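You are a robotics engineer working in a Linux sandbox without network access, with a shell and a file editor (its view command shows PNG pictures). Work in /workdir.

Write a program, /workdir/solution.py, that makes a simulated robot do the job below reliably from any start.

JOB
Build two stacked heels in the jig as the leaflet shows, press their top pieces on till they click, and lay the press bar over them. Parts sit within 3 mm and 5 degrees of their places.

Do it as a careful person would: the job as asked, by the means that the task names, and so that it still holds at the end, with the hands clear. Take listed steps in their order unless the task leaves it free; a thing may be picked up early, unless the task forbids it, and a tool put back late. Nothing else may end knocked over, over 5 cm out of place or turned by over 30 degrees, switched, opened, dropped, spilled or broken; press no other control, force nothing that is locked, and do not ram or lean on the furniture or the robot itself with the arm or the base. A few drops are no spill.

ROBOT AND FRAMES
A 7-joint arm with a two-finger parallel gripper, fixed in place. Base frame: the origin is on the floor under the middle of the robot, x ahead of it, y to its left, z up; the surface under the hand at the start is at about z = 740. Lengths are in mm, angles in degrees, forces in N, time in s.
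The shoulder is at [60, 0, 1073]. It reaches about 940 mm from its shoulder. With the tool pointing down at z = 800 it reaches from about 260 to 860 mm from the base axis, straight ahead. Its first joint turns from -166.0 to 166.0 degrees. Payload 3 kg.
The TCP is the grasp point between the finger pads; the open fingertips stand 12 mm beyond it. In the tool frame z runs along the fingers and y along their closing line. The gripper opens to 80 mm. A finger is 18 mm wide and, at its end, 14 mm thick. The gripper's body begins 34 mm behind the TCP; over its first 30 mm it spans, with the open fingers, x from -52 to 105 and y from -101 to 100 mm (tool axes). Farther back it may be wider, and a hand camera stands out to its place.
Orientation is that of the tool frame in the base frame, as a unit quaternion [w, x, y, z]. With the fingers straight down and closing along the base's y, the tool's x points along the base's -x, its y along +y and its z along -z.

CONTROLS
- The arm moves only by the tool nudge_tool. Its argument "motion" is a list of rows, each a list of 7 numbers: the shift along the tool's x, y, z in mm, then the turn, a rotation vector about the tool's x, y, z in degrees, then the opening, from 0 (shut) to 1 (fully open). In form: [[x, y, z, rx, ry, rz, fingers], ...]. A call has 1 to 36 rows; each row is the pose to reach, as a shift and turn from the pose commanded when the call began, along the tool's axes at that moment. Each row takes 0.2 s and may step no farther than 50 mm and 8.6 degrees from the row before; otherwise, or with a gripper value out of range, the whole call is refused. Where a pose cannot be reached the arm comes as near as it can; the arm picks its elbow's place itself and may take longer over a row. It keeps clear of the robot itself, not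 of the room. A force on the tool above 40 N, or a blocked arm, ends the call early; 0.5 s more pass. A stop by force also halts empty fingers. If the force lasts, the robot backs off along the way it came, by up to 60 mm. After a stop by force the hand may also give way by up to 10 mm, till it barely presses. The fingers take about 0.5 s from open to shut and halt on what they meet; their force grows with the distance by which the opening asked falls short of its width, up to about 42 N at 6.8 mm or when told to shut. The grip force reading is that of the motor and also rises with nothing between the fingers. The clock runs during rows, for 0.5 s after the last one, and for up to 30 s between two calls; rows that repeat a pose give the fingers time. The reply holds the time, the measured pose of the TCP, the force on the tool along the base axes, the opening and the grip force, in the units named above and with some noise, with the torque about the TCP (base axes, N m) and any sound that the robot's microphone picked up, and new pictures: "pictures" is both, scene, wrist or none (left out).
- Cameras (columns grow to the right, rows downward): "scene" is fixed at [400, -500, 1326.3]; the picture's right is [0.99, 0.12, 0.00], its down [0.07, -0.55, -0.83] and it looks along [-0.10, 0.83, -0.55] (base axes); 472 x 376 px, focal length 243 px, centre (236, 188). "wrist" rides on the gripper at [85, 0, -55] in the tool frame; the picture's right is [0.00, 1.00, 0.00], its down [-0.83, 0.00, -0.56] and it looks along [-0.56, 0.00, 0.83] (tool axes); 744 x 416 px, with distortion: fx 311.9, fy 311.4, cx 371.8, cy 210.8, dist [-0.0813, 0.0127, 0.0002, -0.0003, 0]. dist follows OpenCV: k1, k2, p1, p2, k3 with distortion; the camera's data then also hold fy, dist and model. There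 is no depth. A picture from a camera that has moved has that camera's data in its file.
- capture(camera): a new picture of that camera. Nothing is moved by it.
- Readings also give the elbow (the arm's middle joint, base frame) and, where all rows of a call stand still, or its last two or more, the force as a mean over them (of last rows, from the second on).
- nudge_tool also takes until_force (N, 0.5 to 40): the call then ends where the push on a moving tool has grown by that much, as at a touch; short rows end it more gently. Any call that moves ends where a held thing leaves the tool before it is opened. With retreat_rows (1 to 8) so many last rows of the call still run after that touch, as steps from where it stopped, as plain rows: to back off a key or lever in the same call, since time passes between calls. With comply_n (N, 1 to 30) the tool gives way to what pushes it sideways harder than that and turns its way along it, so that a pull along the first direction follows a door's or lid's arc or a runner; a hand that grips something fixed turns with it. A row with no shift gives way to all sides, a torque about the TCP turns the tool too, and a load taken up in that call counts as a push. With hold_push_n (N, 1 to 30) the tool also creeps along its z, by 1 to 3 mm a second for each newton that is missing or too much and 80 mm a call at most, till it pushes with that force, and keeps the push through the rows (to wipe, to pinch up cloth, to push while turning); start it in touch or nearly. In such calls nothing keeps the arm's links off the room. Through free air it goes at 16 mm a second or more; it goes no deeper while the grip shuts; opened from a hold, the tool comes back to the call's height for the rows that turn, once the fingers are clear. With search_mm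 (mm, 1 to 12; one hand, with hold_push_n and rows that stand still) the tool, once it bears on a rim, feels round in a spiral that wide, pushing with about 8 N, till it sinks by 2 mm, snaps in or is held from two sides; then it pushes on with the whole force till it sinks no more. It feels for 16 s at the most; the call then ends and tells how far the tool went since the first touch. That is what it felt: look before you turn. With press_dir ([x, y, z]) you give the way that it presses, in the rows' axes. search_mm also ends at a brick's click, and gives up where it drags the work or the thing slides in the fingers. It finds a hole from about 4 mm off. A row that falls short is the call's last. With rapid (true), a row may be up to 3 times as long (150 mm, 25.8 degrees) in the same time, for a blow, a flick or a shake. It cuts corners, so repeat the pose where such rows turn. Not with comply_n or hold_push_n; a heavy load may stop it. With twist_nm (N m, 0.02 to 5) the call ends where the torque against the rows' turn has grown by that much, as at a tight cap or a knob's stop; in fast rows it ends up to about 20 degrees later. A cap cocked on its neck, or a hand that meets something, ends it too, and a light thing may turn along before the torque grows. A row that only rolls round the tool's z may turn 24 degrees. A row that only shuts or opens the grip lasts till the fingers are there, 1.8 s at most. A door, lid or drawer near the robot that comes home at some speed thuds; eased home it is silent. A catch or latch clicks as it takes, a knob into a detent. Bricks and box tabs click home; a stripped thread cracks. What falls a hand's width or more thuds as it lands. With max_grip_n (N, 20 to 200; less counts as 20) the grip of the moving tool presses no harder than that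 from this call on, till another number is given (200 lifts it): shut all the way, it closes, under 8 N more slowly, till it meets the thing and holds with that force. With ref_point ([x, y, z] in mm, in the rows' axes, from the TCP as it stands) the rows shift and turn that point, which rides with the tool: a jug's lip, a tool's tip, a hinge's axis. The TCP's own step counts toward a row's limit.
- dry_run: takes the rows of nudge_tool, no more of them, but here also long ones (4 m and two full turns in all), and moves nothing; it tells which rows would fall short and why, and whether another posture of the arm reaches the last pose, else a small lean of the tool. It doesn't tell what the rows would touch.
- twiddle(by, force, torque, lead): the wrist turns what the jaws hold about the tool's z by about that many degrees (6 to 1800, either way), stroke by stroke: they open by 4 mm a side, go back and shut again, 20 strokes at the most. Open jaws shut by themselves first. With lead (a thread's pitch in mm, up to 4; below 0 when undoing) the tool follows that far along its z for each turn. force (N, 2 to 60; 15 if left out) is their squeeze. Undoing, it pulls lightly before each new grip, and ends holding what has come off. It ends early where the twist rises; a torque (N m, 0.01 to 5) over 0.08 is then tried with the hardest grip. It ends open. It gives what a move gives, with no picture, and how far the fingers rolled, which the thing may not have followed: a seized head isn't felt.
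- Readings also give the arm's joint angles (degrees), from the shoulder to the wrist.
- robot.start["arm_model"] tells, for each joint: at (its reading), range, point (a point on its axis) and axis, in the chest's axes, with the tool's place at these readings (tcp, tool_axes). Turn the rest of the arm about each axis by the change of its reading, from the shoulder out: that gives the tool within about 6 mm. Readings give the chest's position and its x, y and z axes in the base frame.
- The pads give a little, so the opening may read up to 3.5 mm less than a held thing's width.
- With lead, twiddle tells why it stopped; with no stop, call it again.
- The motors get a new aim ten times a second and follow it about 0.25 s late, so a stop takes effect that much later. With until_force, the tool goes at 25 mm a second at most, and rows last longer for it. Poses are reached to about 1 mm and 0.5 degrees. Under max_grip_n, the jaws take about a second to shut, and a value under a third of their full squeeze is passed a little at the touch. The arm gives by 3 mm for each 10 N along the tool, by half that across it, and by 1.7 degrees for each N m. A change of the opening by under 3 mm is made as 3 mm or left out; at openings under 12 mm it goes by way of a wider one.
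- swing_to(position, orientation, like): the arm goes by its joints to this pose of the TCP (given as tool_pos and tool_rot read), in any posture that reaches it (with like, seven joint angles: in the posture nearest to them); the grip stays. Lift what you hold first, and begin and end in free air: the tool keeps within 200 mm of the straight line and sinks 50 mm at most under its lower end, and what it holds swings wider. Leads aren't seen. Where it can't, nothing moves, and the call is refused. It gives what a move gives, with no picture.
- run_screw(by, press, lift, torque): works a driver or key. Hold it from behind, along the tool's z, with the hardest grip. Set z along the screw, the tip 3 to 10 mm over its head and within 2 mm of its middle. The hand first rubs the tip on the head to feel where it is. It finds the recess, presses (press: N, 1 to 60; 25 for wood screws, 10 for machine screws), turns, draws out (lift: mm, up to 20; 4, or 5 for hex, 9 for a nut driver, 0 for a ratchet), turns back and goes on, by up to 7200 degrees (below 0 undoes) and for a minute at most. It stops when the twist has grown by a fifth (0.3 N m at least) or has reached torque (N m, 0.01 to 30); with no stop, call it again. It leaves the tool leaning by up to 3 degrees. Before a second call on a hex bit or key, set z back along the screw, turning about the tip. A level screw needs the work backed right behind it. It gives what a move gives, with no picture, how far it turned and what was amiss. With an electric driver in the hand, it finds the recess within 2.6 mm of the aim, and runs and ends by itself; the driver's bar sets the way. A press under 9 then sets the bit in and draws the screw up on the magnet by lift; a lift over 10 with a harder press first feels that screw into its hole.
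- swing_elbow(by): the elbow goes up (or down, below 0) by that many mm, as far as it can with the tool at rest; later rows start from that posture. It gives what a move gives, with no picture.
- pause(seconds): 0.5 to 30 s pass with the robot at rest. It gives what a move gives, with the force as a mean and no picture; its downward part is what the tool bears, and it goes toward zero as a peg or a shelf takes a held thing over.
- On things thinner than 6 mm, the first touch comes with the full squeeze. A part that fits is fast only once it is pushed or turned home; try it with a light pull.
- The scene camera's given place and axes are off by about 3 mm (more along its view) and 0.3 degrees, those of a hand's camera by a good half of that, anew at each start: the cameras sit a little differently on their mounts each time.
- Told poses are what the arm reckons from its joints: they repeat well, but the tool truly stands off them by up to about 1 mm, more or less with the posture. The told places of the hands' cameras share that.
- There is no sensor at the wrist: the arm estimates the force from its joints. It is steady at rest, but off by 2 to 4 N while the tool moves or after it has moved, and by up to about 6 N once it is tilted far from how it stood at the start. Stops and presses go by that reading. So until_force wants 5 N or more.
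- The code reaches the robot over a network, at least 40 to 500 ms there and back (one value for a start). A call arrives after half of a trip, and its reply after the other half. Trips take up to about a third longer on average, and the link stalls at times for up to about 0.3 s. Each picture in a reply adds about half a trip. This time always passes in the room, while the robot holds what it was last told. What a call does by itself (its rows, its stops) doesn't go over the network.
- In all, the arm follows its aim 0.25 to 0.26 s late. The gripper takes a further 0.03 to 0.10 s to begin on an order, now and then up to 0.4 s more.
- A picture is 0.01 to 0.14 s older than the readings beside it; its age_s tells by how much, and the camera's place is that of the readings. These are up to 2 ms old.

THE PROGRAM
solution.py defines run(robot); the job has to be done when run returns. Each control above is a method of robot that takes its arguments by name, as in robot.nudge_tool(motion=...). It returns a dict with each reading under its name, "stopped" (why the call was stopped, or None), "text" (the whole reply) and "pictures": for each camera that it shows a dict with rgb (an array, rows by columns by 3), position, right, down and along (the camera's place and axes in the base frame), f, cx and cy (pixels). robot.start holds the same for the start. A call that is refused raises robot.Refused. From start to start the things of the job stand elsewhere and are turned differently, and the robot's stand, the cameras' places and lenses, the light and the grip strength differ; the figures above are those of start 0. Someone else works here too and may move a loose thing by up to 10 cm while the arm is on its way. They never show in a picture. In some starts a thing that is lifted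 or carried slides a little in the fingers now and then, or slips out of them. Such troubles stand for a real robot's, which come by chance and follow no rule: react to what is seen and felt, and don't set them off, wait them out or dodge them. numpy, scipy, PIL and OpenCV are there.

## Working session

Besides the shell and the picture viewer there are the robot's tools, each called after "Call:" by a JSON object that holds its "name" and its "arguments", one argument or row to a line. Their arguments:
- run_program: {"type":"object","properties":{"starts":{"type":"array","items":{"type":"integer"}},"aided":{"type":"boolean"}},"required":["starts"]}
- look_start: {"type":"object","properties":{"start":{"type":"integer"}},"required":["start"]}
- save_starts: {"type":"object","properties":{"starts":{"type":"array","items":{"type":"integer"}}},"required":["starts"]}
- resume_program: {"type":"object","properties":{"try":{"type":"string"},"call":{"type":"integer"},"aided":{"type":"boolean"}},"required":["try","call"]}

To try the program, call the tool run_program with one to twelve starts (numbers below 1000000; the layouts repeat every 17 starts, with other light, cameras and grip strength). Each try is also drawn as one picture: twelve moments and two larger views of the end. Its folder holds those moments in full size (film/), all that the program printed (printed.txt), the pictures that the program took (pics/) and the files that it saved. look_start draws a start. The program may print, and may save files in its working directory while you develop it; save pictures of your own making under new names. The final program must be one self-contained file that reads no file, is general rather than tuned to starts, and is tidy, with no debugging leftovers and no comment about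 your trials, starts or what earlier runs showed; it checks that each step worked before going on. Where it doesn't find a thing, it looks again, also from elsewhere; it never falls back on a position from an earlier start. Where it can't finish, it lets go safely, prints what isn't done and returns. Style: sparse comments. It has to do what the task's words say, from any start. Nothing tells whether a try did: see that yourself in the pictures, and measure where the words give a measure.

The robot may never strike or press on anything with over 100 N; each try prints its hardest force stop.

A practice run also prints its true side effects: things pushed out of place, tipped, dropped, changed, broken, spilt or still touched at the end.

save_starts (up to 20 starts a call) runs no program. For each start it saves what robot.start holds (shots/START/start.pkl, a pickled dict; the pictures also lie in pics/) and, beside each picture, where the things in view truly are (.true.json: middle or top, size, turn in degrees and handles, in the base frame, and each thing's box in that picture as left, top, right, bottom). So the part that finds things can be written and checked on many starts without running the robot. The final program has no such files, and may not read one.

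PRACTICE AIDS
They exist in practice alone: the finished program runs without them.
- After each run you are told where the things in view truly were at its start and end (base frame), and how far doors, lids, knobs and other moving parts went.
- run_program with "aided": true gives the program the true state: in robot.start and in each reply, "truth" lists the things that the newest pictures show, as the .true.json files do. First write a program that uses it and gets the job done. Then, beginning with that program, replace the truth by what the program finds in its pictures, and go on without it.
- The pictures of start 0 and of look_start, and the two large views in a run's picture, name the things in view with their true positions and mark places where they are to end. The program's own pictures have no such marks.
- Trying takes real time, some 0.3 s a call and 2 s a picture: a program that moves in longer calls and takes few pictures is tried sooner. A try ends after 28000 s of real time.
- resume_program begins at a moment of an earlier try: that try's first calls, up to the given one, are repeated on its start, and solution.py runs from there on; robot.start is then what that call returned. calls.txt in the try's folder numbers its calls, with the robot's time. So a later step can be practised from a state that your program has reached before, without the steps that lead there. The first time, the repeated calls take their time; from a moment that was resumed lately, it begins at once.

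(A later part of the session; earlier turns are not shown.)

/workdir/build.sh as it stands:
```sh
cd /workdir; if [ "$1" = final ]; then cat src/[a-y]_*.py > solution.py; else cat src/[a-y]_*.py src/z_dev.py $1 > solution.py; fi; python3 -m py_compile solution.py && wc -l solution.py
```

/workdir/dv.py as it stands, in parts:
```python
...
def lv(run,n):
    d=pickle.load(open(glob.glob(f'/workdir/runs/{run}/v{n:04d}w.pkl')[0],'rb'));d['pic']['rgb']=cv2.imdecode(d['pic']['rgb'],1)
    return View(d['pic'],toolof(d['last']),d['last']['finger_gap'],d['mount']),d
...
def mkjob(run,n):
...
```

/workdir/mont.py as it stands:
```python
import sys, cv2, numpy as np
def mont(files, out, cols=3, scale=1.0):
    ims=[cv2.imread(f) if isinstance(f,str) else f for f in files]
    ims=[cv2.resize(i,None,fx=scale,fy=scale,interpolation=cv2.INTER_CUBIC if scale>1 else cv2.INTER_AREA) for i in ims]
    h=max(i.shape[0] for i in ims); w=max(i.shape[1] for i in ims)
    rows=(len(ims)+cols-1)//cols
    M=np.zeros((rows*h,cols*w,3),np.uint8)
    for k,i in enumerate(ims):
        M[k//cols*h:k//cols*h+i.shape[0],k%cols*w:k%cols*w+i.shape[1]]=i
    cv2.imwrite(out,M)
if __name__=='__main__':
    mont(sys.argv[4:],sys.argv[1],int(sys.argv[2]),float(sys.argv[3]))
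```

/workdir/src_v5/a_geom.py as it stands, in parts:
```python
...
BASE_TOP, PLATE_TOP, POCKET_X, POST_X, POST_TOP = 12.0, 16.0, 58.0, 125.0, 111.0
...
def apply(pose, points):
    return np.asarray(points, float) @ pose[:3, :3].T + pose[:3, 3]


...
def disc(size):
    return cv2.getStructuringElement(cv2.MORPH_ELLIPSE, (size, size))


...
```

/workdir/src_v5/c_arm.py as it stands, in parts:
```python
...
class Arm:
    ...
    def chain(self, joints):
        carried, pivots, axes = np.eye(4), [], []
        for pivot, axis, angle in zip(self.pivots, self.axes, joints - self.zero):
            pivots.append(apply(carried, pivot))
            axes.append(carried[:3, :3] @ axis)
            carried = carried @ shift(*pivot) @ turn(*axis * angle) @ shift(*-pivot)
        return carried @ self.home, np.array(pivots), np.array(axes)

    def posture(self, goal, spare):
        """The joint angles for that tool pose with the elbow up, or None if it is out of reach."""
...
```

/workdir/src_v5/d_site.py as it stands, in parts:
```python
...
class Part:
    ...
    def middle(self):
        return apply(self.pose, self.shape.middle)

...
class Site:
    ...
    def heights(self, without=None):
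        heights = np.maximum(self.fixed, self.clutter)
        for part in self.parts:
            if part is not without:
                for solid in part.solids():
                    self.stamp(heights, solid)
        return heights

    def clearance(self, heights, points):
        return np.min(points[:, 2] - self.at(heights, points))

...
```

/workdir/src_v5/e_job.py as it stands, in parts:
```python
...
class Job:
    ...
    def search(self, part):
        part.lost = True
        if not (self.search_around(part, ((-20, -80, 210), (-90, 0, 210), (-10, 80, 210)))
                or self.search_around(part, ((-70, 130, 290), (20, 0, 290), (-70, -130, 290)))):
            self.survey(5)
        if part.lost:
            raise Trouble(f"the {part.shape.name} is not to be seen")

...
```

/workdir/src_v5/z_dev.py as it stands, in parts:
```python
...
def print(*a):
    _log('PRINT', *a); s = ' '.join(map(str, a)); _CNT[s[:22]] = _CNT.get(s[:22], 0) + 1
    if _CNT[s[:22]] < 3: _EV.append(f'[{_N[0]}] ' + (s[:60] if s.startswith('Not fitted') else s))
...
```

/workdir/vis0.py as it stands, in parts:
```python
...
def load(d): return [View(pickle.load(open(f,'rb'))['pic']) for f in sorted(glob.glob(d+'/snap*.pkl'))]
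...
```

View /workdir/runs/036_start314/film.png

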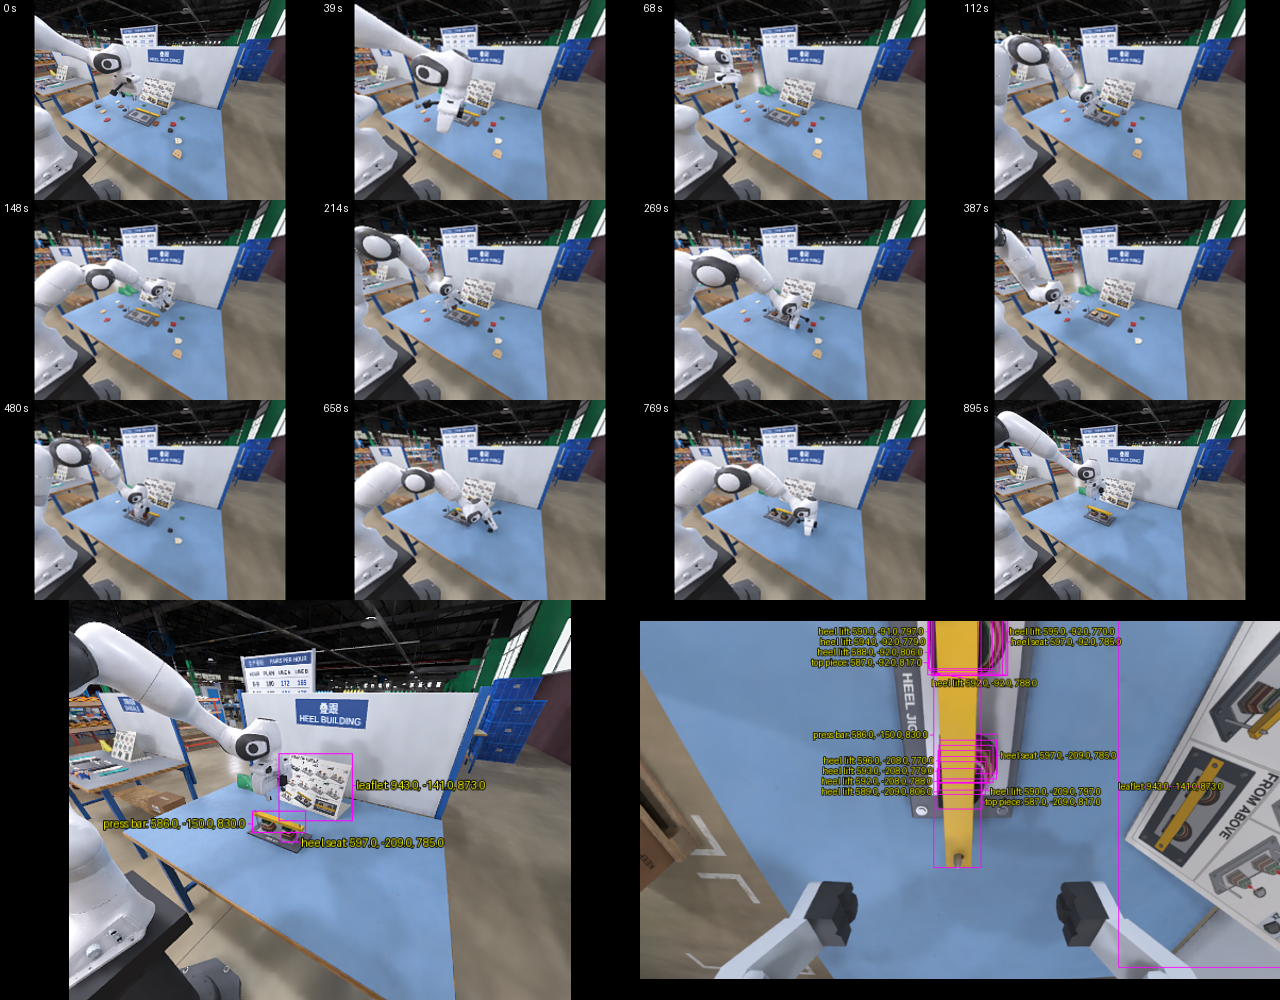

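```bash
cd /workdir && grep -l "arm was blocked" runs/*/log.txt runs/*/printed.txt; python3 - <<'EOF'
import glob,re,pickle
s=pickle.load(open('/workdir/shots/0/start.pkl','rb'));print(s['arm_model'])
rows=[]
for f in sorted(glob.glob('/workdir/runs/0[23]*/log.txt')):
    for l in open(f):
        m=re.search(r'q \[(.*?)\]',l)
        if m and m.group(1):
            q=[int(x) for x in m.group(1).split(',')]
            if q[5]<=10 or 'blocked;' in l: rows.append((f[14:-8],l.split()[0],l[l.index('->'):].strip()[:200]))
print(len(rows))
for r in rows[-60:]: print(*r)
EOF
grep -n "33 t=" runs/035_start301/log.txt | cut -c1-500; sed -n 296,312p runs/036_start314/calls.txt | tr '\n' ';'
```

```text
runs/020_start42/log.txt
runs/023_start8/log.txt
runs/024_start110/log.txt
runs/036_start314/printed.txt
{'at': [56.54, -2.6, 0.17, 124.97, 0.03, 57.62, 56.68], 'range': [[-164.0, 164.0], [-99.0, 99.0], [-164.0, 164.0], [6.0, 174.0], [-164.0, 164.0], [-33.0, 179.0], [-209.0, 119.0]], 'point': [[60.0, 0.0, 0.0], [60.0, 0.0, 0.0], [52.1, -12.0, 315.7], [97.3, 56.9, 319.4], [299.6, 364.9, 183.5], [299.6, 364.9, 183.5], [347.9, 438.5, 76.5]], 'axis': [[0.0, 0.0, 1.0], [-0.8342, 0.5514, 0.0], [-0.025, -0.0379, 0.999], [-0.8359, 0.5489, -0.0001], [0.4637, 0.7059, -0.5354], [-0.8357, 0.5492, 0.0003], [-0.0002, 0.0002, -1.0]], 'slides': [False, False, False, False, False, False, False], 'tcp': [347.9, 438.5, -23.5], 'tool_axes': [[-1.0, -0.0003, 0.0002], [-0.0003, 1.0, 0.0002], [-0.0002, 0.0002, -1.0]]}
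910
026_start6 203 -> [454.3, 18.7, 768.1] F [0.0, 0.4, 2.3] g 68.8 q [7, 18, -2, 154, 5, 6, -34]
026_start6 204 -> [454.6, 19.3, 754.4] F [1.0, 1.1, 2.2] g 68.8 q [5, 21, -1, 153, 6, 5, -35]
026_start6 205 -> [454.5, 19.3, 754.5] F [1.1, 1.2, 2.2] g 56.2 q [5, 21, -1, 153, 6, 5, -35]
026_start6 206 -> [454.1, 19.4, 774.1] F [0.0, 1.0, -0.5] g 56.2 q [6, 17, -2, 154, 5, 8, -35]
026_start6 207 -> [455.1, 15.1, 774.1] F [-1.4, 0.5, 1.9] g 56.2 q [12, 17, -7, 154, 14, 8, -12]
026_start6 208 -> [454.2, 14.8, 761.0] F [0.2, 0.4, 2.1] g 56.2 q [10, 20, -4, 154, 16, 5, -13]
026_start6 209 -> [454.2, 15.2, 754.5] F [0.0, 0.4, 1.7] g 56.2 q [9, 21, -3, 153, 16, 4, -14] stopped in row 9: TOUCH
026_start6 210 -> [454.3, 15.3, 754.6] F [-0.1, 0.4, 2.1] g 66.1 q [9, 21, -3, 153, 16, 4, -14]
026_start6 215 -> [454.8, 14.8, 768.6] F [-0.5, 1.3, 2.4] g 69.2 q [-9, 18, 7, 153, -19, 7, -166]
026_start6 216 -> [454.8, 15.9, 754.5] F [-0.3, 0.8, 3.4] g 69.2 q [-7, 21, 5, 152, -20, 5, -165]
026_start6 217 -> [454.8, 15.9, 754.8] F [-0.1, 1.1, 3.8] g 55.9 q [-7, 21, 5, 153, -20, 5, -165]
026_start6 218 -> [454.8, 15.7, 773.7] F [0.2, 1.4, 0.5] g 55.9 q [-8, 17, 7, 154, -16, 8, -169]
026_start6 266 -> [726.1, 186.8, 775.9] F [-1.1, 0.8, 2.8] g 50.2 q [32, 46, -16, 105, -1, 10, -144]
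026_start6 267 -> [724.1, 188.2, 762.5] F [0.2, 0.1, 1.1] g 50.2 q [32, 48, -16, 105, -1, 9, -143]
026_start6 268 -> [725.0, 188.5, 755.8] F [-0.8, 0.2, 3.9] g 50.2 q [32, 49, -16, 104, -1, 8, -142]
026_start6 269 -> [725.3, 188.5, 754.8] F [0.3, 0.0, 1.3] g 60.2 q [32, 49, -16, 104, -1, 8, -142]
026_start6 318 -> [377.1, 176.2, 768.5] F [0.7, 1.2, 1.1] g 61.6 q [20, 16, 4, 159, -17, 4, -139]
026_start6 319 -> [376.8, 176.3, 754.8] F [-0.5, 0.9, 1.9] g 61.6 q [24, 19, 0, 158, -18, 1, -136]
026_start6 320 -> [376.9, 176.3, 755.0] F [-0.3, 0.7, 2.6] g 48.3 q [24, 19, 0, 158, -18, 1, -136]
026_start6 321 -> [376.4, 176.0, 774.5] F [-0.4, 0.9, 0.4] g 48.3 q [21, 15, 4, 160, -17, 4, -137]
026_start6 369 -> [452.4, -80.0, 769.6] F [-0.4, 2.2, 1.1] g 61.9 q [-14, 18, 1, 153, -3, 7, -106]
026_start6 370 -> [452.5, -80.0, 753.8] F [-0.7, 0.2, 2.2] g 61.9 q [-12, 21, 0, 152, -4, 5, -105]
026_start6 371 -> [452.4, -80.0, 753.9] F [-0.8, 0.2, 2.2] g 49.0 q [-12, 21, 0, 152, -4, 5, -105]
026_start6 372 -> [452.5, -80.1, 774.2] F [-0.9, -0.4, -0.8] g 49.0 q [-13, 17, 1, 153, -4, 8, -105]
026_start6 409 -> [464.8, 37.1, 768.8] F [-0.5, 0.0, 1.2] g 59.7 q [1, 19, 2, 152, -5, 7, -62]
026_start6 410 -> [464.5, 37.1, 754.1] F [-0.6, 1.0, 1.3] g 59.7 q [2, 22, 1, 151, -6, 6, -61]
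026_start6 411 -> [464.4, 37.5, 754.1] F [-0.6, 1.7, 1.5] g 45.2 q [1, 22, 2, 151, -6, 6, -61]
026_start6 412 -> [464.1, 37.4, 774.3] F [-0.3, 0.5, 1.9] g 45.2 q [0, 18, 3, 152, -5, 9, -62]
026_start6 447 -> [457.1, -23.8, 768.4] F [-0.9, 1.8, 1.4] g 57.0 q [-8, 18, 3, 154, -5, 7, 12]
026_start6 448 -> [457.1, -23.7, 754.6] F [-1.5, -0.1, 1.6] g 57.0 q [-5, 21, 0, 153, -7, 5, 13]
026_start6 449 -> [457.2, -23.7, 754.7] F [-1.2, 0.0, 2.7] g 45.0 q [-5, 21, 0, 153, -7, 5, 13]
026_start6 450 -> [456.6, -23.4, 775.1] F [-0.8, 0.0, -0.3] g 45.0 q [-6, 17, 1, 154, -6, 8, 13]
026_start6 508 -> [393.7, -192.5, 768.5] F [-1.2, 1.2, 1.2] g 54.9 q [-34, 17, 2, 156, -6, 6, -191]
026_start6 509 -> [394.3, -192.9, 755.1] F [-1.0, 0.4, 1.5] g 54.9 q [-32, 20, 1, 155, -7, 3, -190]
026_start6 510 -> [394.2, -192.8, 755.0] F [-1.1, 0.4, 1.5] g 40.9 q [-32, 20, 1, 155, -7, 3, -190]
026_start6 511 -> [394.0, -192.4, 775.2] F [-0.7, 0.4, 0.7] g 40.9 q [-34, 16, 2, 156, -6, 7, -190]
026_start6 550 -> [459.7, -62.5, 768.0] F [-0.3, 0.1, 0.2] g 54.3 q [-15, 19, 4, 152, -11, 8, -147]
026_start6 551 -> [459.2, -62.1, 755.2] F [-0.6, 0.6, 2.2] g 54.3 q [-15, 22, 3, 152, -11, 5, -147]
026_start6 552 -> [459.0, -62.1, 755.2] F [-0.7, 0.6, 2.3] g 41.2 q [-15, 22, 3, 152, -11, 5, -147]
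026_start6 553 -> [459.2, -62.3, 775.2] F [-1.2, 0.5, 0.9] g 41.2 q [-17, 18, 5, 153, -10, 8, -148]
029_start6 44 -> [511.9, -115.8, 838.1] F [0.1, 0.4, 1.3] g 61.6 q [-10, 12, 0, 149, 35, 7, -25]
029_start6 45 -> [508.9, -120.7, 838.3] F [-0.9, 1.7, 2.1] g 61.6 q [-12, 12, 1, 149, 37, 8, -28]
029_start6 46 -> [511.5, -117.1, 776.4] F [-2.0, 0.9, 1.5] g 61.6 q [-22, 24, 14, 144, 48, -1, -39]
029_start6 47 -> [511.1, -116.1, 762.3] F [-1.2, 0.9, 3.1] g 61.6 q [-25, 27, 17, 143, 48, -3, -40]
029_start6 48 -> [511.0, -116.2, 762.2] F [-1.3, 0.6, 3.2] g 48.8 q [-25, 27, 17, 143, 48, -3, -41]
029_start6 49 -> [510.7, -115.9, 782.5] F [-0.3, 1.0, 0.8] g 48.8 q [-21, 23, 13, 145, 47, 0, -38]
029_start6 59 -> [472.4, -138.3, 755.0] F [-0.2, 1.2, 2.3] g 61.9 q [-21, 24, 2, 146, -5, 9, -175]
029_start6 60 -> [472.2, -138.3, 755.0] F [-0.2, 1.1, 2.4] g 48.3 q [-22, 24, 2, 146, -5, 9, -175]
031_start6 73 -> [496.0, 417.5, 855.5] F [-1.1, -0.1, 2.7] g 60.0 q [104, 59, -46, 131, 41, -32, -147]
031_start6 74 -> [496.6, 417.1, 855.5] F [-1.5, 0.6, 3.0] g 60.0 q [111, 66, -54, 134, 27, -28, -128]
031_start6 75 -> [495.7, 417.7, 855.3] F [-0.9, 0.4, 2.2] g 60.0 q [115, 71, -61, 135, 13, -26, -111]
031_start6 76 -> [495.8, 417.3, 855.6] F [-0.2, -0.7, 2.5] g 60.0 q [117, 76, -66, 136, 0, -26, -95]
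031_start6 77 -> [495.8, 417.5, 855.5] F [-0.6, -0.6, 2.3] g 60.0 q [119, 80, -71, 135, -14, -26, -79]
031_start6 78 -> [496.0, 417.7, 855.6] F [-0.6, -1.1, 2.2] g 60.0 q [119, 80, -71, 135, -14, -26, -79]
031_start6 79 -> [495.5, 416.9, 855.5] F [0.2, -0.9, 1.9] g 17.3 q [119, 80, -71, 135, -14, -26, -79]
031_start6 80 -> [496.4, 416.7, 791.8] F [-0.4, 1.0, 2.1] g 17.3 q [118, 89, -66, 131, -9, -25, -76]
031_start6 81 -> [495.1, 417.2, 778.3] F [0.0, -0.1, 3.0] g 17.3 q [118, 91, -65, 130, -7, -26, -75]
031_start6 82 -> [495.0, 417.2, 778.3] F [-0.1, -0.2, 3.1] g 4.9 q [118, 91, -65, 130, -7, -26, -75]
031_start6 83 -> [495.0, 417.2, 797.8] F [0.2, 0.0, 1.4] g 4.9 q [119, 89, -66, 131, -9, -26, -76]
035_start301 32 -> [202.7, 809.5, 763.9] F [0.3, 3.0, 12.3] g 0.0 q [78, 66, 1, 72, -8, 8, -172]
40: 33 t=323.1 3x[32.2, -0.1, -50.6, 0.0, 0.0, -0.0, 0.0]  -> [201.4, 807.8, 815.7] F [-0.8, 1.8, 1.3] g 0.0 q [77, 58, 2, 77, -9, 11, -171] 
296 643.0 s nudge_tool;297 645.2 s nudge_tool;298 646.9 s nudge_tool;299 648.4 s nudge_tool;300 650.6 s nudge_tool;301 652.1 s nudge_tool;302 653.6 s nudge_tool;303 654.5 s nudge_tool;304 656.2 s nudge_tool;305 658.0 s nudge_tool;306 659.7 s nudge_tool;307 661.0 s nudge_tool;308 667.4 s nudge_tool;309 668.8 s swing_to;310 670.4 s swing_to;311 671.9 s swing_to;312 672.8 s nudge_tool;
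```

```bash
cd /workdir && for r in 020_start42 023_start8 024_start110; do echo == $r; grep -B4 -A3 "arm was blocked" runs/$r/log.txt | cut -c1-260 | head -9; done; sed -n 286,296p runs/036_start314/calls.txt | tr '\n' ';'; echo $((314%17)) $((42%17)) $((110%17))
```

```text
== 020_start42
   fit check_hold green lift chg [ 2.15 -0.26  8.84  0.19  0.9   5.63] sup 0.72 seen 0.75
PARKING_PLACE = [ 647.5  -473.27  740.24  -38.44    0.  ] (0.1s)
 307 t=673.9 6x[-102.8, 32.8, -64.6, -7.3, -0.3, 13.1, 0.4]  -> [648.5, -471.8, 777.6] F [-0.8, 1.1, 2.8] g 42.1 q [-32, 53, -7, 95, -8, 0, -158] 
 308 t=675.3 3x[-7.7, -0.7, 12.2, -0.4, 0.2, 0.0, 0.4] {'until_force': 8} -> [649.7, -472.1, 766.0] F [-0.7, -0.8, 3.3] g 42.1 q [-32, 55, -8, 93, -8, 0, -158] the forearm leant on something, up to 23 N
 309 t=677.1 11x[-5.4, 0.0, 8.8, -0.0, -0.0, 0.0, 0.4] {'until_force': 5} -> [650.8, -473.1, 767.0] F [-1.3, -1.5, 3.6] g 42.1 q [-32, 55, -8, 93, -8, 0, -158] the forearm leant on something, up to 41 N | hardest press of base, trunk or arm so far: 37 N | stop
 310 t=678.9 4x[0.0, 0.0, -0.0, 0.0, 0.0, 0.0, 0.6]  -> [651.8, -473.5, 768.1] F [-0.8, -1.8, 3.3] g 52.2 q [-32, 55, -8, 93, -8, 0, -157] the forearm leant on something, up to 24 N | hardest press of base, trunk or arm so far: 37 N
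 311 t=680.3 2x[24.1, -0.1, -38.0, -0.0, 0.0, 0.0, 0.6]  -> [651.7, -473.1, 811.1] F [-0.7, 0.3, 3.1] g 52.2 q [-32, 49, -7, 97, -9, 2, -157] the forearm leant on something, up to 21 N | hardest press of base, trunk or arm so far: 37 N
 312 t=687.1 30x[6.9, -0.3, -17.1, -47.3, -3.6, 163.8, 0.8]  -> [649.9, -471.0, 829.2] F [-1.5, 1.0, 2.4] g 60.1 q [-15, 61, -35, 68, 35, 60, -15] hardest press of base, trunk or arm so far: 37 N
== 023_start8
 566 t=1261.3 4x[0.0, 0.0, -0.0, -0.0, 0.0, 0.0, 0.4]  -> [768.1, -511.1, 756.4] F [1.5, -1.5, -0.9] g 42.3 q [-38, 83, 5, 40, -5, 24, -181] 
 567 t=1263.1 5x[10.6, 0.1, -16.9, 0.0, -0.0, -0.0, 0.4] {'until_force': 20} -> [768.4, -511.1, 776.3] F [1.1, -1.1, -1.7] g 42.3 q [-38, 78, 5, 46, -6, 23, -181] 
PARKING_PLACE = (array([ 650.21, -468.88,  756.31,  -48.17,  147.86]), array([ 648.18, -471.73,  740.59,  -39.17,    0.  ])) (0.2s)
 568 t=1265.4 6x[-103.4, 29.3, -64.9, -7.9, -0.0, 12.8, 0.4]  -> [649.6, -470.3, 777.5] F [1.2, -1.9, -0.8] g 42.3 q [-31, 53, -8, 95, -6, 0, -160] 
 569 t=1266.7 4x[-8.6, -1.4, 12.6, -0.2, 0.3, 0.3, 0.4] {'until_force': 8} -> [650.4, -468.9, 770.6] F [1.1, -1.7, -0.9] g 42.3 q [-31, 54, -8, 95, -6, 0, -160] the forearm leant on something, up to 16 N | stopped in row 4: the arm was blocked
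 570 t=1268.4 4x[0.0, 0.0, -0.0, -0.0, -0.0, -0.0, 0.6]  -> [650.4, -468.9, 770.6] F [1.0, -1.6, -0.7] g 52.5 q [-31, 54, -8, 95, -6, 0, -160] 
 571 t=1269.8 3x[23.9, -0.0, -38.2, -0.0, -0.0, -0.0, 0.6]  -> [650.1, -468.9, 815.1] F [1.2, -2.7, -2.3] g 52.5 q [-31, 48, -8, 98, -7, 2, -160] 
 572 t=1276.8 30x[7.9, -0.1, -12.2, -47.1, -3.5, 165.0, 0.8]  -> [650.8, -469.3, 829.6] F [2.5, -1.7, -0.9] g 60.5 q [-14, 61, -37, 69, 37, 61, -15] 
== 024_start110
 291 t=601.6 4x[10.5, 0.1, -17.0, -0.0, -0.0, -0.0, 0.4] {'until_force': 20} -> [767.6, -511.3, 777.2] F [-0.1, 1.3, -1.9] g 42.1 q [-40, 78, 8, 45, -9, 24, -180] 
PARKING_PLACE = (array([ 649.33, -469.11,  757.31,  -47.52,  148.29]), array([ 647.21, -471.83,  740.53,  -38.52,    0.  ])) (0.3s)
 292 t=604.1 6x[-104.2, 28.0, -64.2, -7.7, 0.1, 12.9, 0.4]  -> [649.1, -469.1, 777.3] F [0.8, 1.4, -1.5] g 42.1 q [-31, 53, -8, 95, -7, 0, -159] 
 293 t=605.3 3x[-7.2, -0.2, 12.0, 0.2, -0.0, -0.3, 0.4] {'until_force': 8} -> [650.3, -469.3, 766.3] F [-1.1, 2.9, -2.0] g 42.1 q [-32, 55, -7, 94, -8, 0, -159] the forearm leant on something, up to 26 N
 294 t=607.0 11x[-5.5, 0.1, 8.9, -0.0, 0.0, 0.0, 0.4] {'until_force': 5} -> [651.5, -469.5, 767.6] F [-0.4, 2.5, -2.0] g 42.1 q [-32, 55, -7, 94, -8, -1, -159] the forearm leant on something, up to 46 N | hardest press of base, trunk or arm so far: 46 N | stop
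 295 t=608.6 4x[0.0, -0.0, 0.0, 0.0, 0.0, 0.0, 0.6]  -> [652.1, -469.5, 768.4] F [-0.3, 1.4, -2.0] g 52.1 q [-32, 55, -7, 94, -8, -1, -159] the forearm leant on something, up to 31 N | hardest press of base, trunk or arm so far: 46 N
 296 t=609.8 3x[24.0, 0.0, -38.0, 0.0, 0.0, -0.0, 0.6]  -> [651.9, -469.8, 811.3] F [0.4, 0.9, -2.8] g 52.1 q [-32, 49, -7, 97, -9, 1, -159] the forearm leant on something, up to 19 N | hardest press of base, trunk or arm so far: 46 N
 297 t=616.7 30x[7.8, 1.3, -16.6, -47.6, -3.2, 164.6, 0.8]  -> [649.2, -469.8, 829.2] F [0.6, 0.6, -1.6] g 60.1 q [-15, 61, -35, 69, 35, 60, -15] hardest press of base, trunk or arm so far: 46 N
286 622.5 s nudge_tool;287 624.4 s nudge_tool;288 626.0 s nudge_tool;289 627.2 s nudge_tool;290 628.2 s nudge_tool;291 633.7 s nudge_tool;292 635.8 s swing_to;293 637.0 s swing_to;294 637.9 s nudge_tool;295 639.5 s nudge_tool;296 643.0 s nudge_tool;8 8 8
```

```bash
cd /workdir && python3 - <<'EOF'
import glob,re,collections
c=collections.Counter()
for f in sorted(glob.glob('/workdir/runs/*/log.txt')):
    for l in open(f):
        if ' leant ' in l or ' struck' in l or 'rammed' in l or ' hit ' in l:
            m=re.search(r'-> (\[.*?\]).*q (\[.*?\]) (.*)',l)
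            print(f[14:-8],l.split()[0],m.group(1),m.group(2),m.group(3)[:60])
        m=re.search(r'q \[.*?\] (.+)',l)
        if m:
            for p in m.group(1).split(' | '): c[re.sub(r'-?[\d.]+','#',p)[:110]]+=1
for k,v in c.most_common(40): print(v,k)
EOF
```

```text
020_start42 308 [649.7, -472.1, 766.0] [-32, 55, -8, 93, -8, 0, -158] the forearm leant on something, up to 23 N
020_start42 309 [650.8, -473.1, 767.0] [-32, 55, -8, 93, -8, 0, -158] the forearm leant on something, up to 41 N | hardest press o
020_start42 310 [651.8, -473.5, 768.1] [-32, 55, -8, 93, -8, 0, -157] the forearm leant on something, up to 24 N | hardest press o
020_start42 311 [651.7, -473.1, 811.1] [-32, 49, -7, 97, -9, 2, -157] the forearm leant on something, up to 21 N | hardest press o
023_start8 569 [650.4, -468.9, 770.6] [-31, 54, -8, 95, -6, 0, -160] the forearm leant on something, up to 16 N | stopped in row 
024_start110 293 [650.3, -469.3, 766.3] [-32, 55, -7, 94, -8, 0, -159] the forearm leant on something, up to 26 N
024_start110 294 [651.5, -469.5, 767.6] [-32, 55, -7, 94, -8, -1, -159] the forearm leant on something, up to 46 N | hardest press o
024_start110 295 [652.1, -469.5, 768.4] [-32, 55, -7, 94, -8, -1, -159] the forearm leant on something, up to 31 N | hardest press o
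024_start110 296 [651.9, -469.8, 811.3] [-32, 49, -7, 97, -9, 1, -159] the forearm leant on something, up to 19 N | hardest press o
1056 stopped in row #: TOUCH
327 out of reach, approached as far as the arm can: row #
219 hardest press of base, trunk or arm so far: # N
148 heard: snap
63 stopped in row #: the held thing left the tool
9 the forearm leant on something, up to # N
6 out of reach, approached as far as the arm can: row # (row #: the arm is stretched; short by # mm and # degree
3 taken
2 heard: thud
2 stopped in row #: the held thing left the tool THUD
2 out of reach, approached as far as the arm can: row # (row #: joint # at its end (# is at the shoulder); short
2 stopped in row #: the force on the tool passed its limit at # N (the readings are from after the stop)
2 stopped in row #: the arm was blocked (forearm on something outside)
1 stopped in row #: the arm was blocked
1 heard: thud THUD
```

```bash
cd /workdir && cp solution.py final_v5.py && grep -c "def forearm" runs/024_start110/solution.py runs/025_*/solution.py | head -3; sh build.sh
```

```text
runs/024_start110/solution.py:1
runs/025_start114/solution.py:1
runs/025_start115/solution.py:1
1477 solution.py
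```

Call:
{"name": "run_program", "arguments": {
  "starts": [314]
}}

```text
start 314: the program ran to its end; ended at 881 s after 405 calls; force stops 0; side effects: none; picture: runs/037_start314/film.png
truly, at the start (base frame, mm): heel seat middle [523.0, 384.0, 773.0], turned -107.0 degrees; heel lift middle [644.0, 152.0, 744.0], turned -179.0 degrees; heel lift middle [489.0, 243.0, 744.0], turned -85.0 degrees; heel lift middle [423.0, 90.0, 744.0], turned -148.0 degrees; heel lift middle [700.0, 270.0, 744.0], turned -96.0 degrees; heel lift middle [784.0, -62.0, 744.0], turned -72.0 degrees; heel seat middle [760.0, -323.0, 773.0], turned -137.0 degrees; heel lift middle [586.0, -328.0, 744.0], turned 102.0 degrees; heel lift middle [418.0, -585.0, 744.0], turned -95.0 degrees; heel lift middle [652.0, -469.0, 744.0], turned -164.0 degrees; heel lift middle [509.0, -561.0, 744.0], turned -154.0 degrees; heel lift middle [768.0, -510.0, 744.0], turned -23.0 degrees; press bar middle [684.0, -170.0, 748.0], turned -90.0 degrees; top piece middle [611.0, 62.0, 745.0], turned -81.0 degrees; top piece middle [574.0, -473.0, 745.0], turned -168.0 degrees
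truly, at the end (base frame, mm): heel seat middle [596.0, -92.0, 785.0], turned -90.0 degrees; heel lift middle [594.0, -91.0, 770.0], turned -90.0 degrees; heel lift middle [593.0, -91.0, 779.0], turned -90.0 degrees; heel lift middle [592.0, -92.0, 788.0], turned -90.0 degrees; heel lift middle [590.0, -92.0, 797.0], turned -90.0 degrees; heel lift middle [588.0, -92.0, 806.0], turned -89.0 degrees; heel seat middle [597.0, -208.0, 785.0], turned -90.0 degrees; heel lift middle [595.0, -208.0, 770.0], turned -90.0 degrees; heel lift middle [593.0, -208.0, 779.0], turned -90.0 degrees; heel lift middle [592.0, -208.0, 788.0], turned -90.0 degrees; heel lift middle [590.0, -208.0, 797.0], turned -90.0 degrees; heel lift middle [588.0, -208.0, 806.0], turned -90.0 degrees; press bar middle [585.0, -151.0, 830.0], turned -90.0 degrees; top piece middle [586.0, -92.0, 817.0], turned -89.0 degrees; top piece middle [586.0, -208.0, 817.0], turned -90.0 degrees; leaflet middle [943.0, -141.0, 873.0], turned -95.0 degrees
[254] !jaws missed the green lift [254] Setback with a green lift: the jaws missed the green lift. [375] DRAW [405] OK clicks 2 cpu 28s
```

Call:
{"name": "save_starts", "arguments": {
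  "starts": [314]
}}

```text
shots/314: start.pkl, pics/000_scene.true.json, pics/000_wrist.true.json
```

```bash
cd /workdir && grep -A22 "FIT_PART ('green lift', 1)" runs/037_start314/log.txt | cut -c1-300; grep -A4 "def forearm" runs/024_start110/solution.py; grep -c leant runs/037_start314/log.txt; ls -d runs/*start{8,25,42,110,297,314} 2>/dev/null; grep -n "forearm" t*.py | head
```

```text
FIT_PART ('green lift', 1)
 294 t=634.6 18x[431.2, -183.0, 35.9, 16.1, 29.2, -56.4, 0.8]  -> [765.3, -510.7, 835.4] F [0.6, 0.9, 0.1] g 59.6 q [-42, 68, 11, 56, -13, 23, -178] 
 295 t=635.6 1x[0.0, -0.0, 0.0, 0.0, -0.0, 0.0, 0.8] {'pictures': 'wrist'} -> [765.3, -510.7, 835.1] F [0.3, 0.3, -0.6] g 59.6 q [-42, 68, 10, 56, -13, 23, -178] 
   fit approach green lift chg [ 0.81 -0.03 -0.01 -0.   -0.   -0.23] sup 0.79 seen 1.00
   fit approach green lift chg [-0.   -0.   -0.01 -0.   -0.   -0.01] sup 0.79 seen 1.00
APPROACH = ('green lift', array([ 765.95, -514.09,  740.3 ,  -23.92,    0.01]), ('cost', 134.2, 'w', 42.7, array([ 0.  ,  3.45, 16.45]), -189, 'lean', 32)) (4.2s)
 296 t=637.2 3x[1.6, -0.9, 1.0, -0.3, -0.2, -0.2, 0.7]  -> [767.4, -511.4, 835.6] F [0.5, -0.4, -0.3] g 54.6 q [-42, 69, 10, 55, -13, 24, -177] 
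 297 t=640.7 14x[-34.6, -0.5, 54.8, 0.1, 0.0, 0.1, 0.7] {'until_force': 10} -> [767.1, -511.2, 770.5] F [0.9, 0.0, 0.3] g 54.6 q [-41, 79, 10, 45, -13, 23, -178] 
 298 t=642.9 7x[-7.2, -0.4, 11.7, 0.1, 0.0, 0.2, 0.7] {'until_force': 8} -> [767.4, -510.7, 756.2] F [-0.1, -1.6, 0.4] g 54.6 q [-40, 83, 10, 41, -13, 24, -179] 
 299 t=644.6 4x[0.0, 0.0, -0.0, 0.0, -0.0, 0.0, 0.4]  -> [767.4, -510.7, 756.3] F [0.0, -1.5, 0.6] g 42.2 q [-40, 83, 10, 41, -13, 24, -179] 
 300 t=646.3 5x[10.6, 0.0, -17.0, 0.0, -0.0, 0.0, 0.4] {'until_force': 20} -> [767.9, -510.6, 776.5] F [0.4, 1.2, 0.1] g 42.2 q [-41, 78, 10, 46, -13, 24, -178] 
PARKING_PLACE = (array([ 649.68, -468.39,  756.22,  -47.88,  148.01]), array([ 647.57, -471.14,  740.32,  -38.88,    0.  ])) (0.1s)
 301 t=648.5 6x[-103.8, 28.7, -64.4, -7.9, 0.0, 12.7, 0.4]  -> [649.3, -468.1, 777.3] F [0.9, 0.1, -0.9] g 42.2 q [-31, 53, -8, 95, -11, 0, -155] 
 302 t=650.1 4x[-7.6, -0.0, 13.0, 0.0, -0.2, -0.4, 0.4] {'until_force': 8} -> [649.5, -468.4, 760.4] F [0.8, -0.4, 0.1] g 42.2 q [-32, 55, -8, 94, -11, -1, -156] 
 303 t=652.2 6x[-3.0, 0.0, 4.8, -0.0, 0.0, -0.0, 0.4] {'until_force': 5} -> [650.1, -468.5, 756.5] F [-1.0, 0.4, 2.3] g 42.2 q [-32, 56, -8, 93, -11, -1, -155] 
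 304 t=653.7 4x[0.0, -0.0, 0.0, -0.0, 0.0, -0.0, 0.6]  -> [650.2, -468.5, 755.5] F [-0.1, 0.0, 0.4] g 52.2 q [-32, 56, -8, 93, -11, -1, -155] 
 305 t=655.0 3x[23.9, -0.0, -38.1, 0.0, -0.0, -0.0, 0.6]  -> [649.4, -468.2, 800.3] F [0.5, 0.0, -0.1] g 52.2 q [-33, 50, -7, 97, -12, 1, -155] 
 306 t=662.0 30x[15.7, -0.2, -24.4, -47.3, -3.4, 164.9, 0.8]  -> [650.5, -469.2, 829.6] F [-0.6, 0.2, 0.4] g 60.2 q [-15, 61, -36, 68, 36, 61, -15] 
 307 t=663.6 swing_to {'position': [650.5, -469.2, 829.6], 'orientation': [-0.003, 0.334, 0.943, 0.001], 'like': [-29.30615710373055, 57.30693582514975, -14.300841743328995, 69.62054584669528, 14.3, 57.80955173908272, -5.645353045512998]} -> [650.3, -469.2, 829.8] F [0.0, -0.2, 0.4] g 60.2 q [-29, 5
 308 t=664.8 swing_to {'position': [650.5, -469.2, 829.6], 'orientation': [-0.003, 0.334, 0.943, 0.001], 'like': [-38.45261989581698, 54.56873253526352, 0.0, 70.2869945053306, -0.06669458550524254, 55.53017882403243, 0.5941330757343932]} -> [650.4, -469.0, 829.7] F [0.3, 0.2, -0.5] g 60.2 q [-37, 54
 309 t=665.8 1x[0.0, -0.0, 0.0, -0.0, 0.0, -0.0, 0.8] {'pictures': 'wrist'} -> [650.3, -469.0, 829.4] F [0.3, 0.3, -0.4] g 60.2 q [-37, 54, 0, 70, 0, 56, 0] 
   fit approach green lift chg [ 0.63  0.58 -0.01 -0.   -0.   -0.08] sup 0.93 seen 1.00
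   fit approach green lift chg [ 0.01  0.   -0.01 -0.   -0.    0.02] sup 0.93 seen 1.00
    def forearm(self, joints):
        _, pivots, axes = self.chain(joints)
        sheet = corners(np.arange(-260, 61, 8), np.arange(-62, 131, 8))
        return pivots[5] + sheet @ axes[4:6] - [0, 0, 58]

0
runs/013_start8
runs/015_start8
runs/016_start8
runs/018_start8
runs/019_start42
runs/020_start42
runs/023_start8
runs/024_start110
runs/036_start314
runs/037_start314
t13.py:24:            elif site.clearance(h,j.arm.forearm(q))<=0: c[k,'fore']+=1
t2.py:11:        f=j.arm.forearm(tool)
t2.py:13:        if site.clearance(heights,f)<=0: C['forearm']+=1; continue
```

```bash
cd /workdir && cat > t14.py <<'EOF'
from dv import *
import re
j=mkjob('037_start314',295); arm,site=j.arm,j.site
post=apply(site.jig,(POST_X,0,POST_TOP)); print(post)
part=min(site.parts,key=lambda p:norm(p.middle[:2]-[768,-510]))
h=site.heights(part); roomy=cv2.dilate(h,disc(13))
def rel(q):
    T,p,a=arm.chain(np.array(q,float)); F=np.array([a[4],a[5],np.cross(a[4],a[5])])
    return T[:3,3].round(),p[5].round(),(F@(post-p[5])).round(),F.round(2).tolist(), round(site.clearance(h,arm.forearm(np.array(q,float)))), round(site.clearance(roomy,arm.forearm(np.array(q,float))))
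for q in ([-32.5,55.5,-8.5,93.5,-8.5,0,-158],[-31.5,54.5,-8.5,95.5,-6.5,0,-160],[-32.5,55.5,-7.5,94.5,-8.5,-0.5,-159],[-32.5,56.5,-8.5,93.5,-11.5,-1.5,-155]): print(q,*rel(q))
for n in (295,): 
    v,d=lv('037_start314',n); print(d['last']['joint angles'],d['last']['elbow'],arm.chain(np.array(d['last']['joint angles']))[1][3])
T=arm.chain(np.array([-32.5,56.5,-8.5,93.5,-11.5,-1.5,-155]))[0]
q=arm.posture(T,2); print(q,*rel(q))
EOF
python3 t14.py; ls runs/036_start314/film/
```

```text
[ 584.29 -275.58  851.32]
[-32.5, 55.5, -8.5, 93.5, -8.5, 0, -158] [ 649. -479.  769.] [ 506. -366.  902.] [ 34. 126.   7.] [[0.35, -0.4, -0.85], [0.49, 0.85, -0.2], [0.8, -0.35, 0.49]] -84 -84
[-31.5, 54.5, -8.5, 95.5, -6.5, 0, -160] [ 647. -467.  767.] [ 506. -355.  902.] [ 40. 116.   8.] [[0.34, -0.38, -0.86], [0.5, 0.85, -0.18], [0.79, -0.37, 0.48]] -80 -81
[-32.5, 55.5, -7.5, 94.5, -8.5, -0.5, -159] [ 650. -466.  762.] [ 506. -357.  896.] [ 35. 116.  13.] [[0.35, -0.38, -0.86], [0.48, 0.86, -0.18], [0.8, -0.35, 0.48]] -87 -88
[-32.5, 56.5, -8.5, 93.5, -11.5, -1.5, -155] [ 650. -473.  760.] [ 503. -365.  892.] [ 27. 122.  21.] [[0.34, -0.39, -0.86], [0.44, 0.87, -0.22], [0.83, -0.31, 0.47]] -98 -98
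[-42.7, 68.6, 10.8, 56.7, -13.1, 23.5, -178.1] [309.0, -207.9, 1113.0] [ 308.4  -208.1  1113.01]
[ -43.21   56.69    0.     88.93  -50.74    3.27 -124.63] [ 650. -473.  760.] [ 493. -407.  907.] [ 33. 140.  90.] [[0.41, -0.39, -0.83], [-0.03, 0.9, -0.44], [0.91, 0.21, 0.36]] 3 3
00_0s.png
01_39s.png
02_68s.png
03_112s.png
04_148s.png
05_214s.png
06_269s.png
07_387s.png
08_480s.png
09_658s.png
10_769s.png
11_895s.png
```

```bash
cd /workdir && python3 mont.py m1.png 2 1.6 runs/036_start314/film/09_658s.png runs/036_start314/film/06_269s.png runs/035_start301/film/10*.png runs/035_start301/film/08*.png
```

```text
(no output)
```

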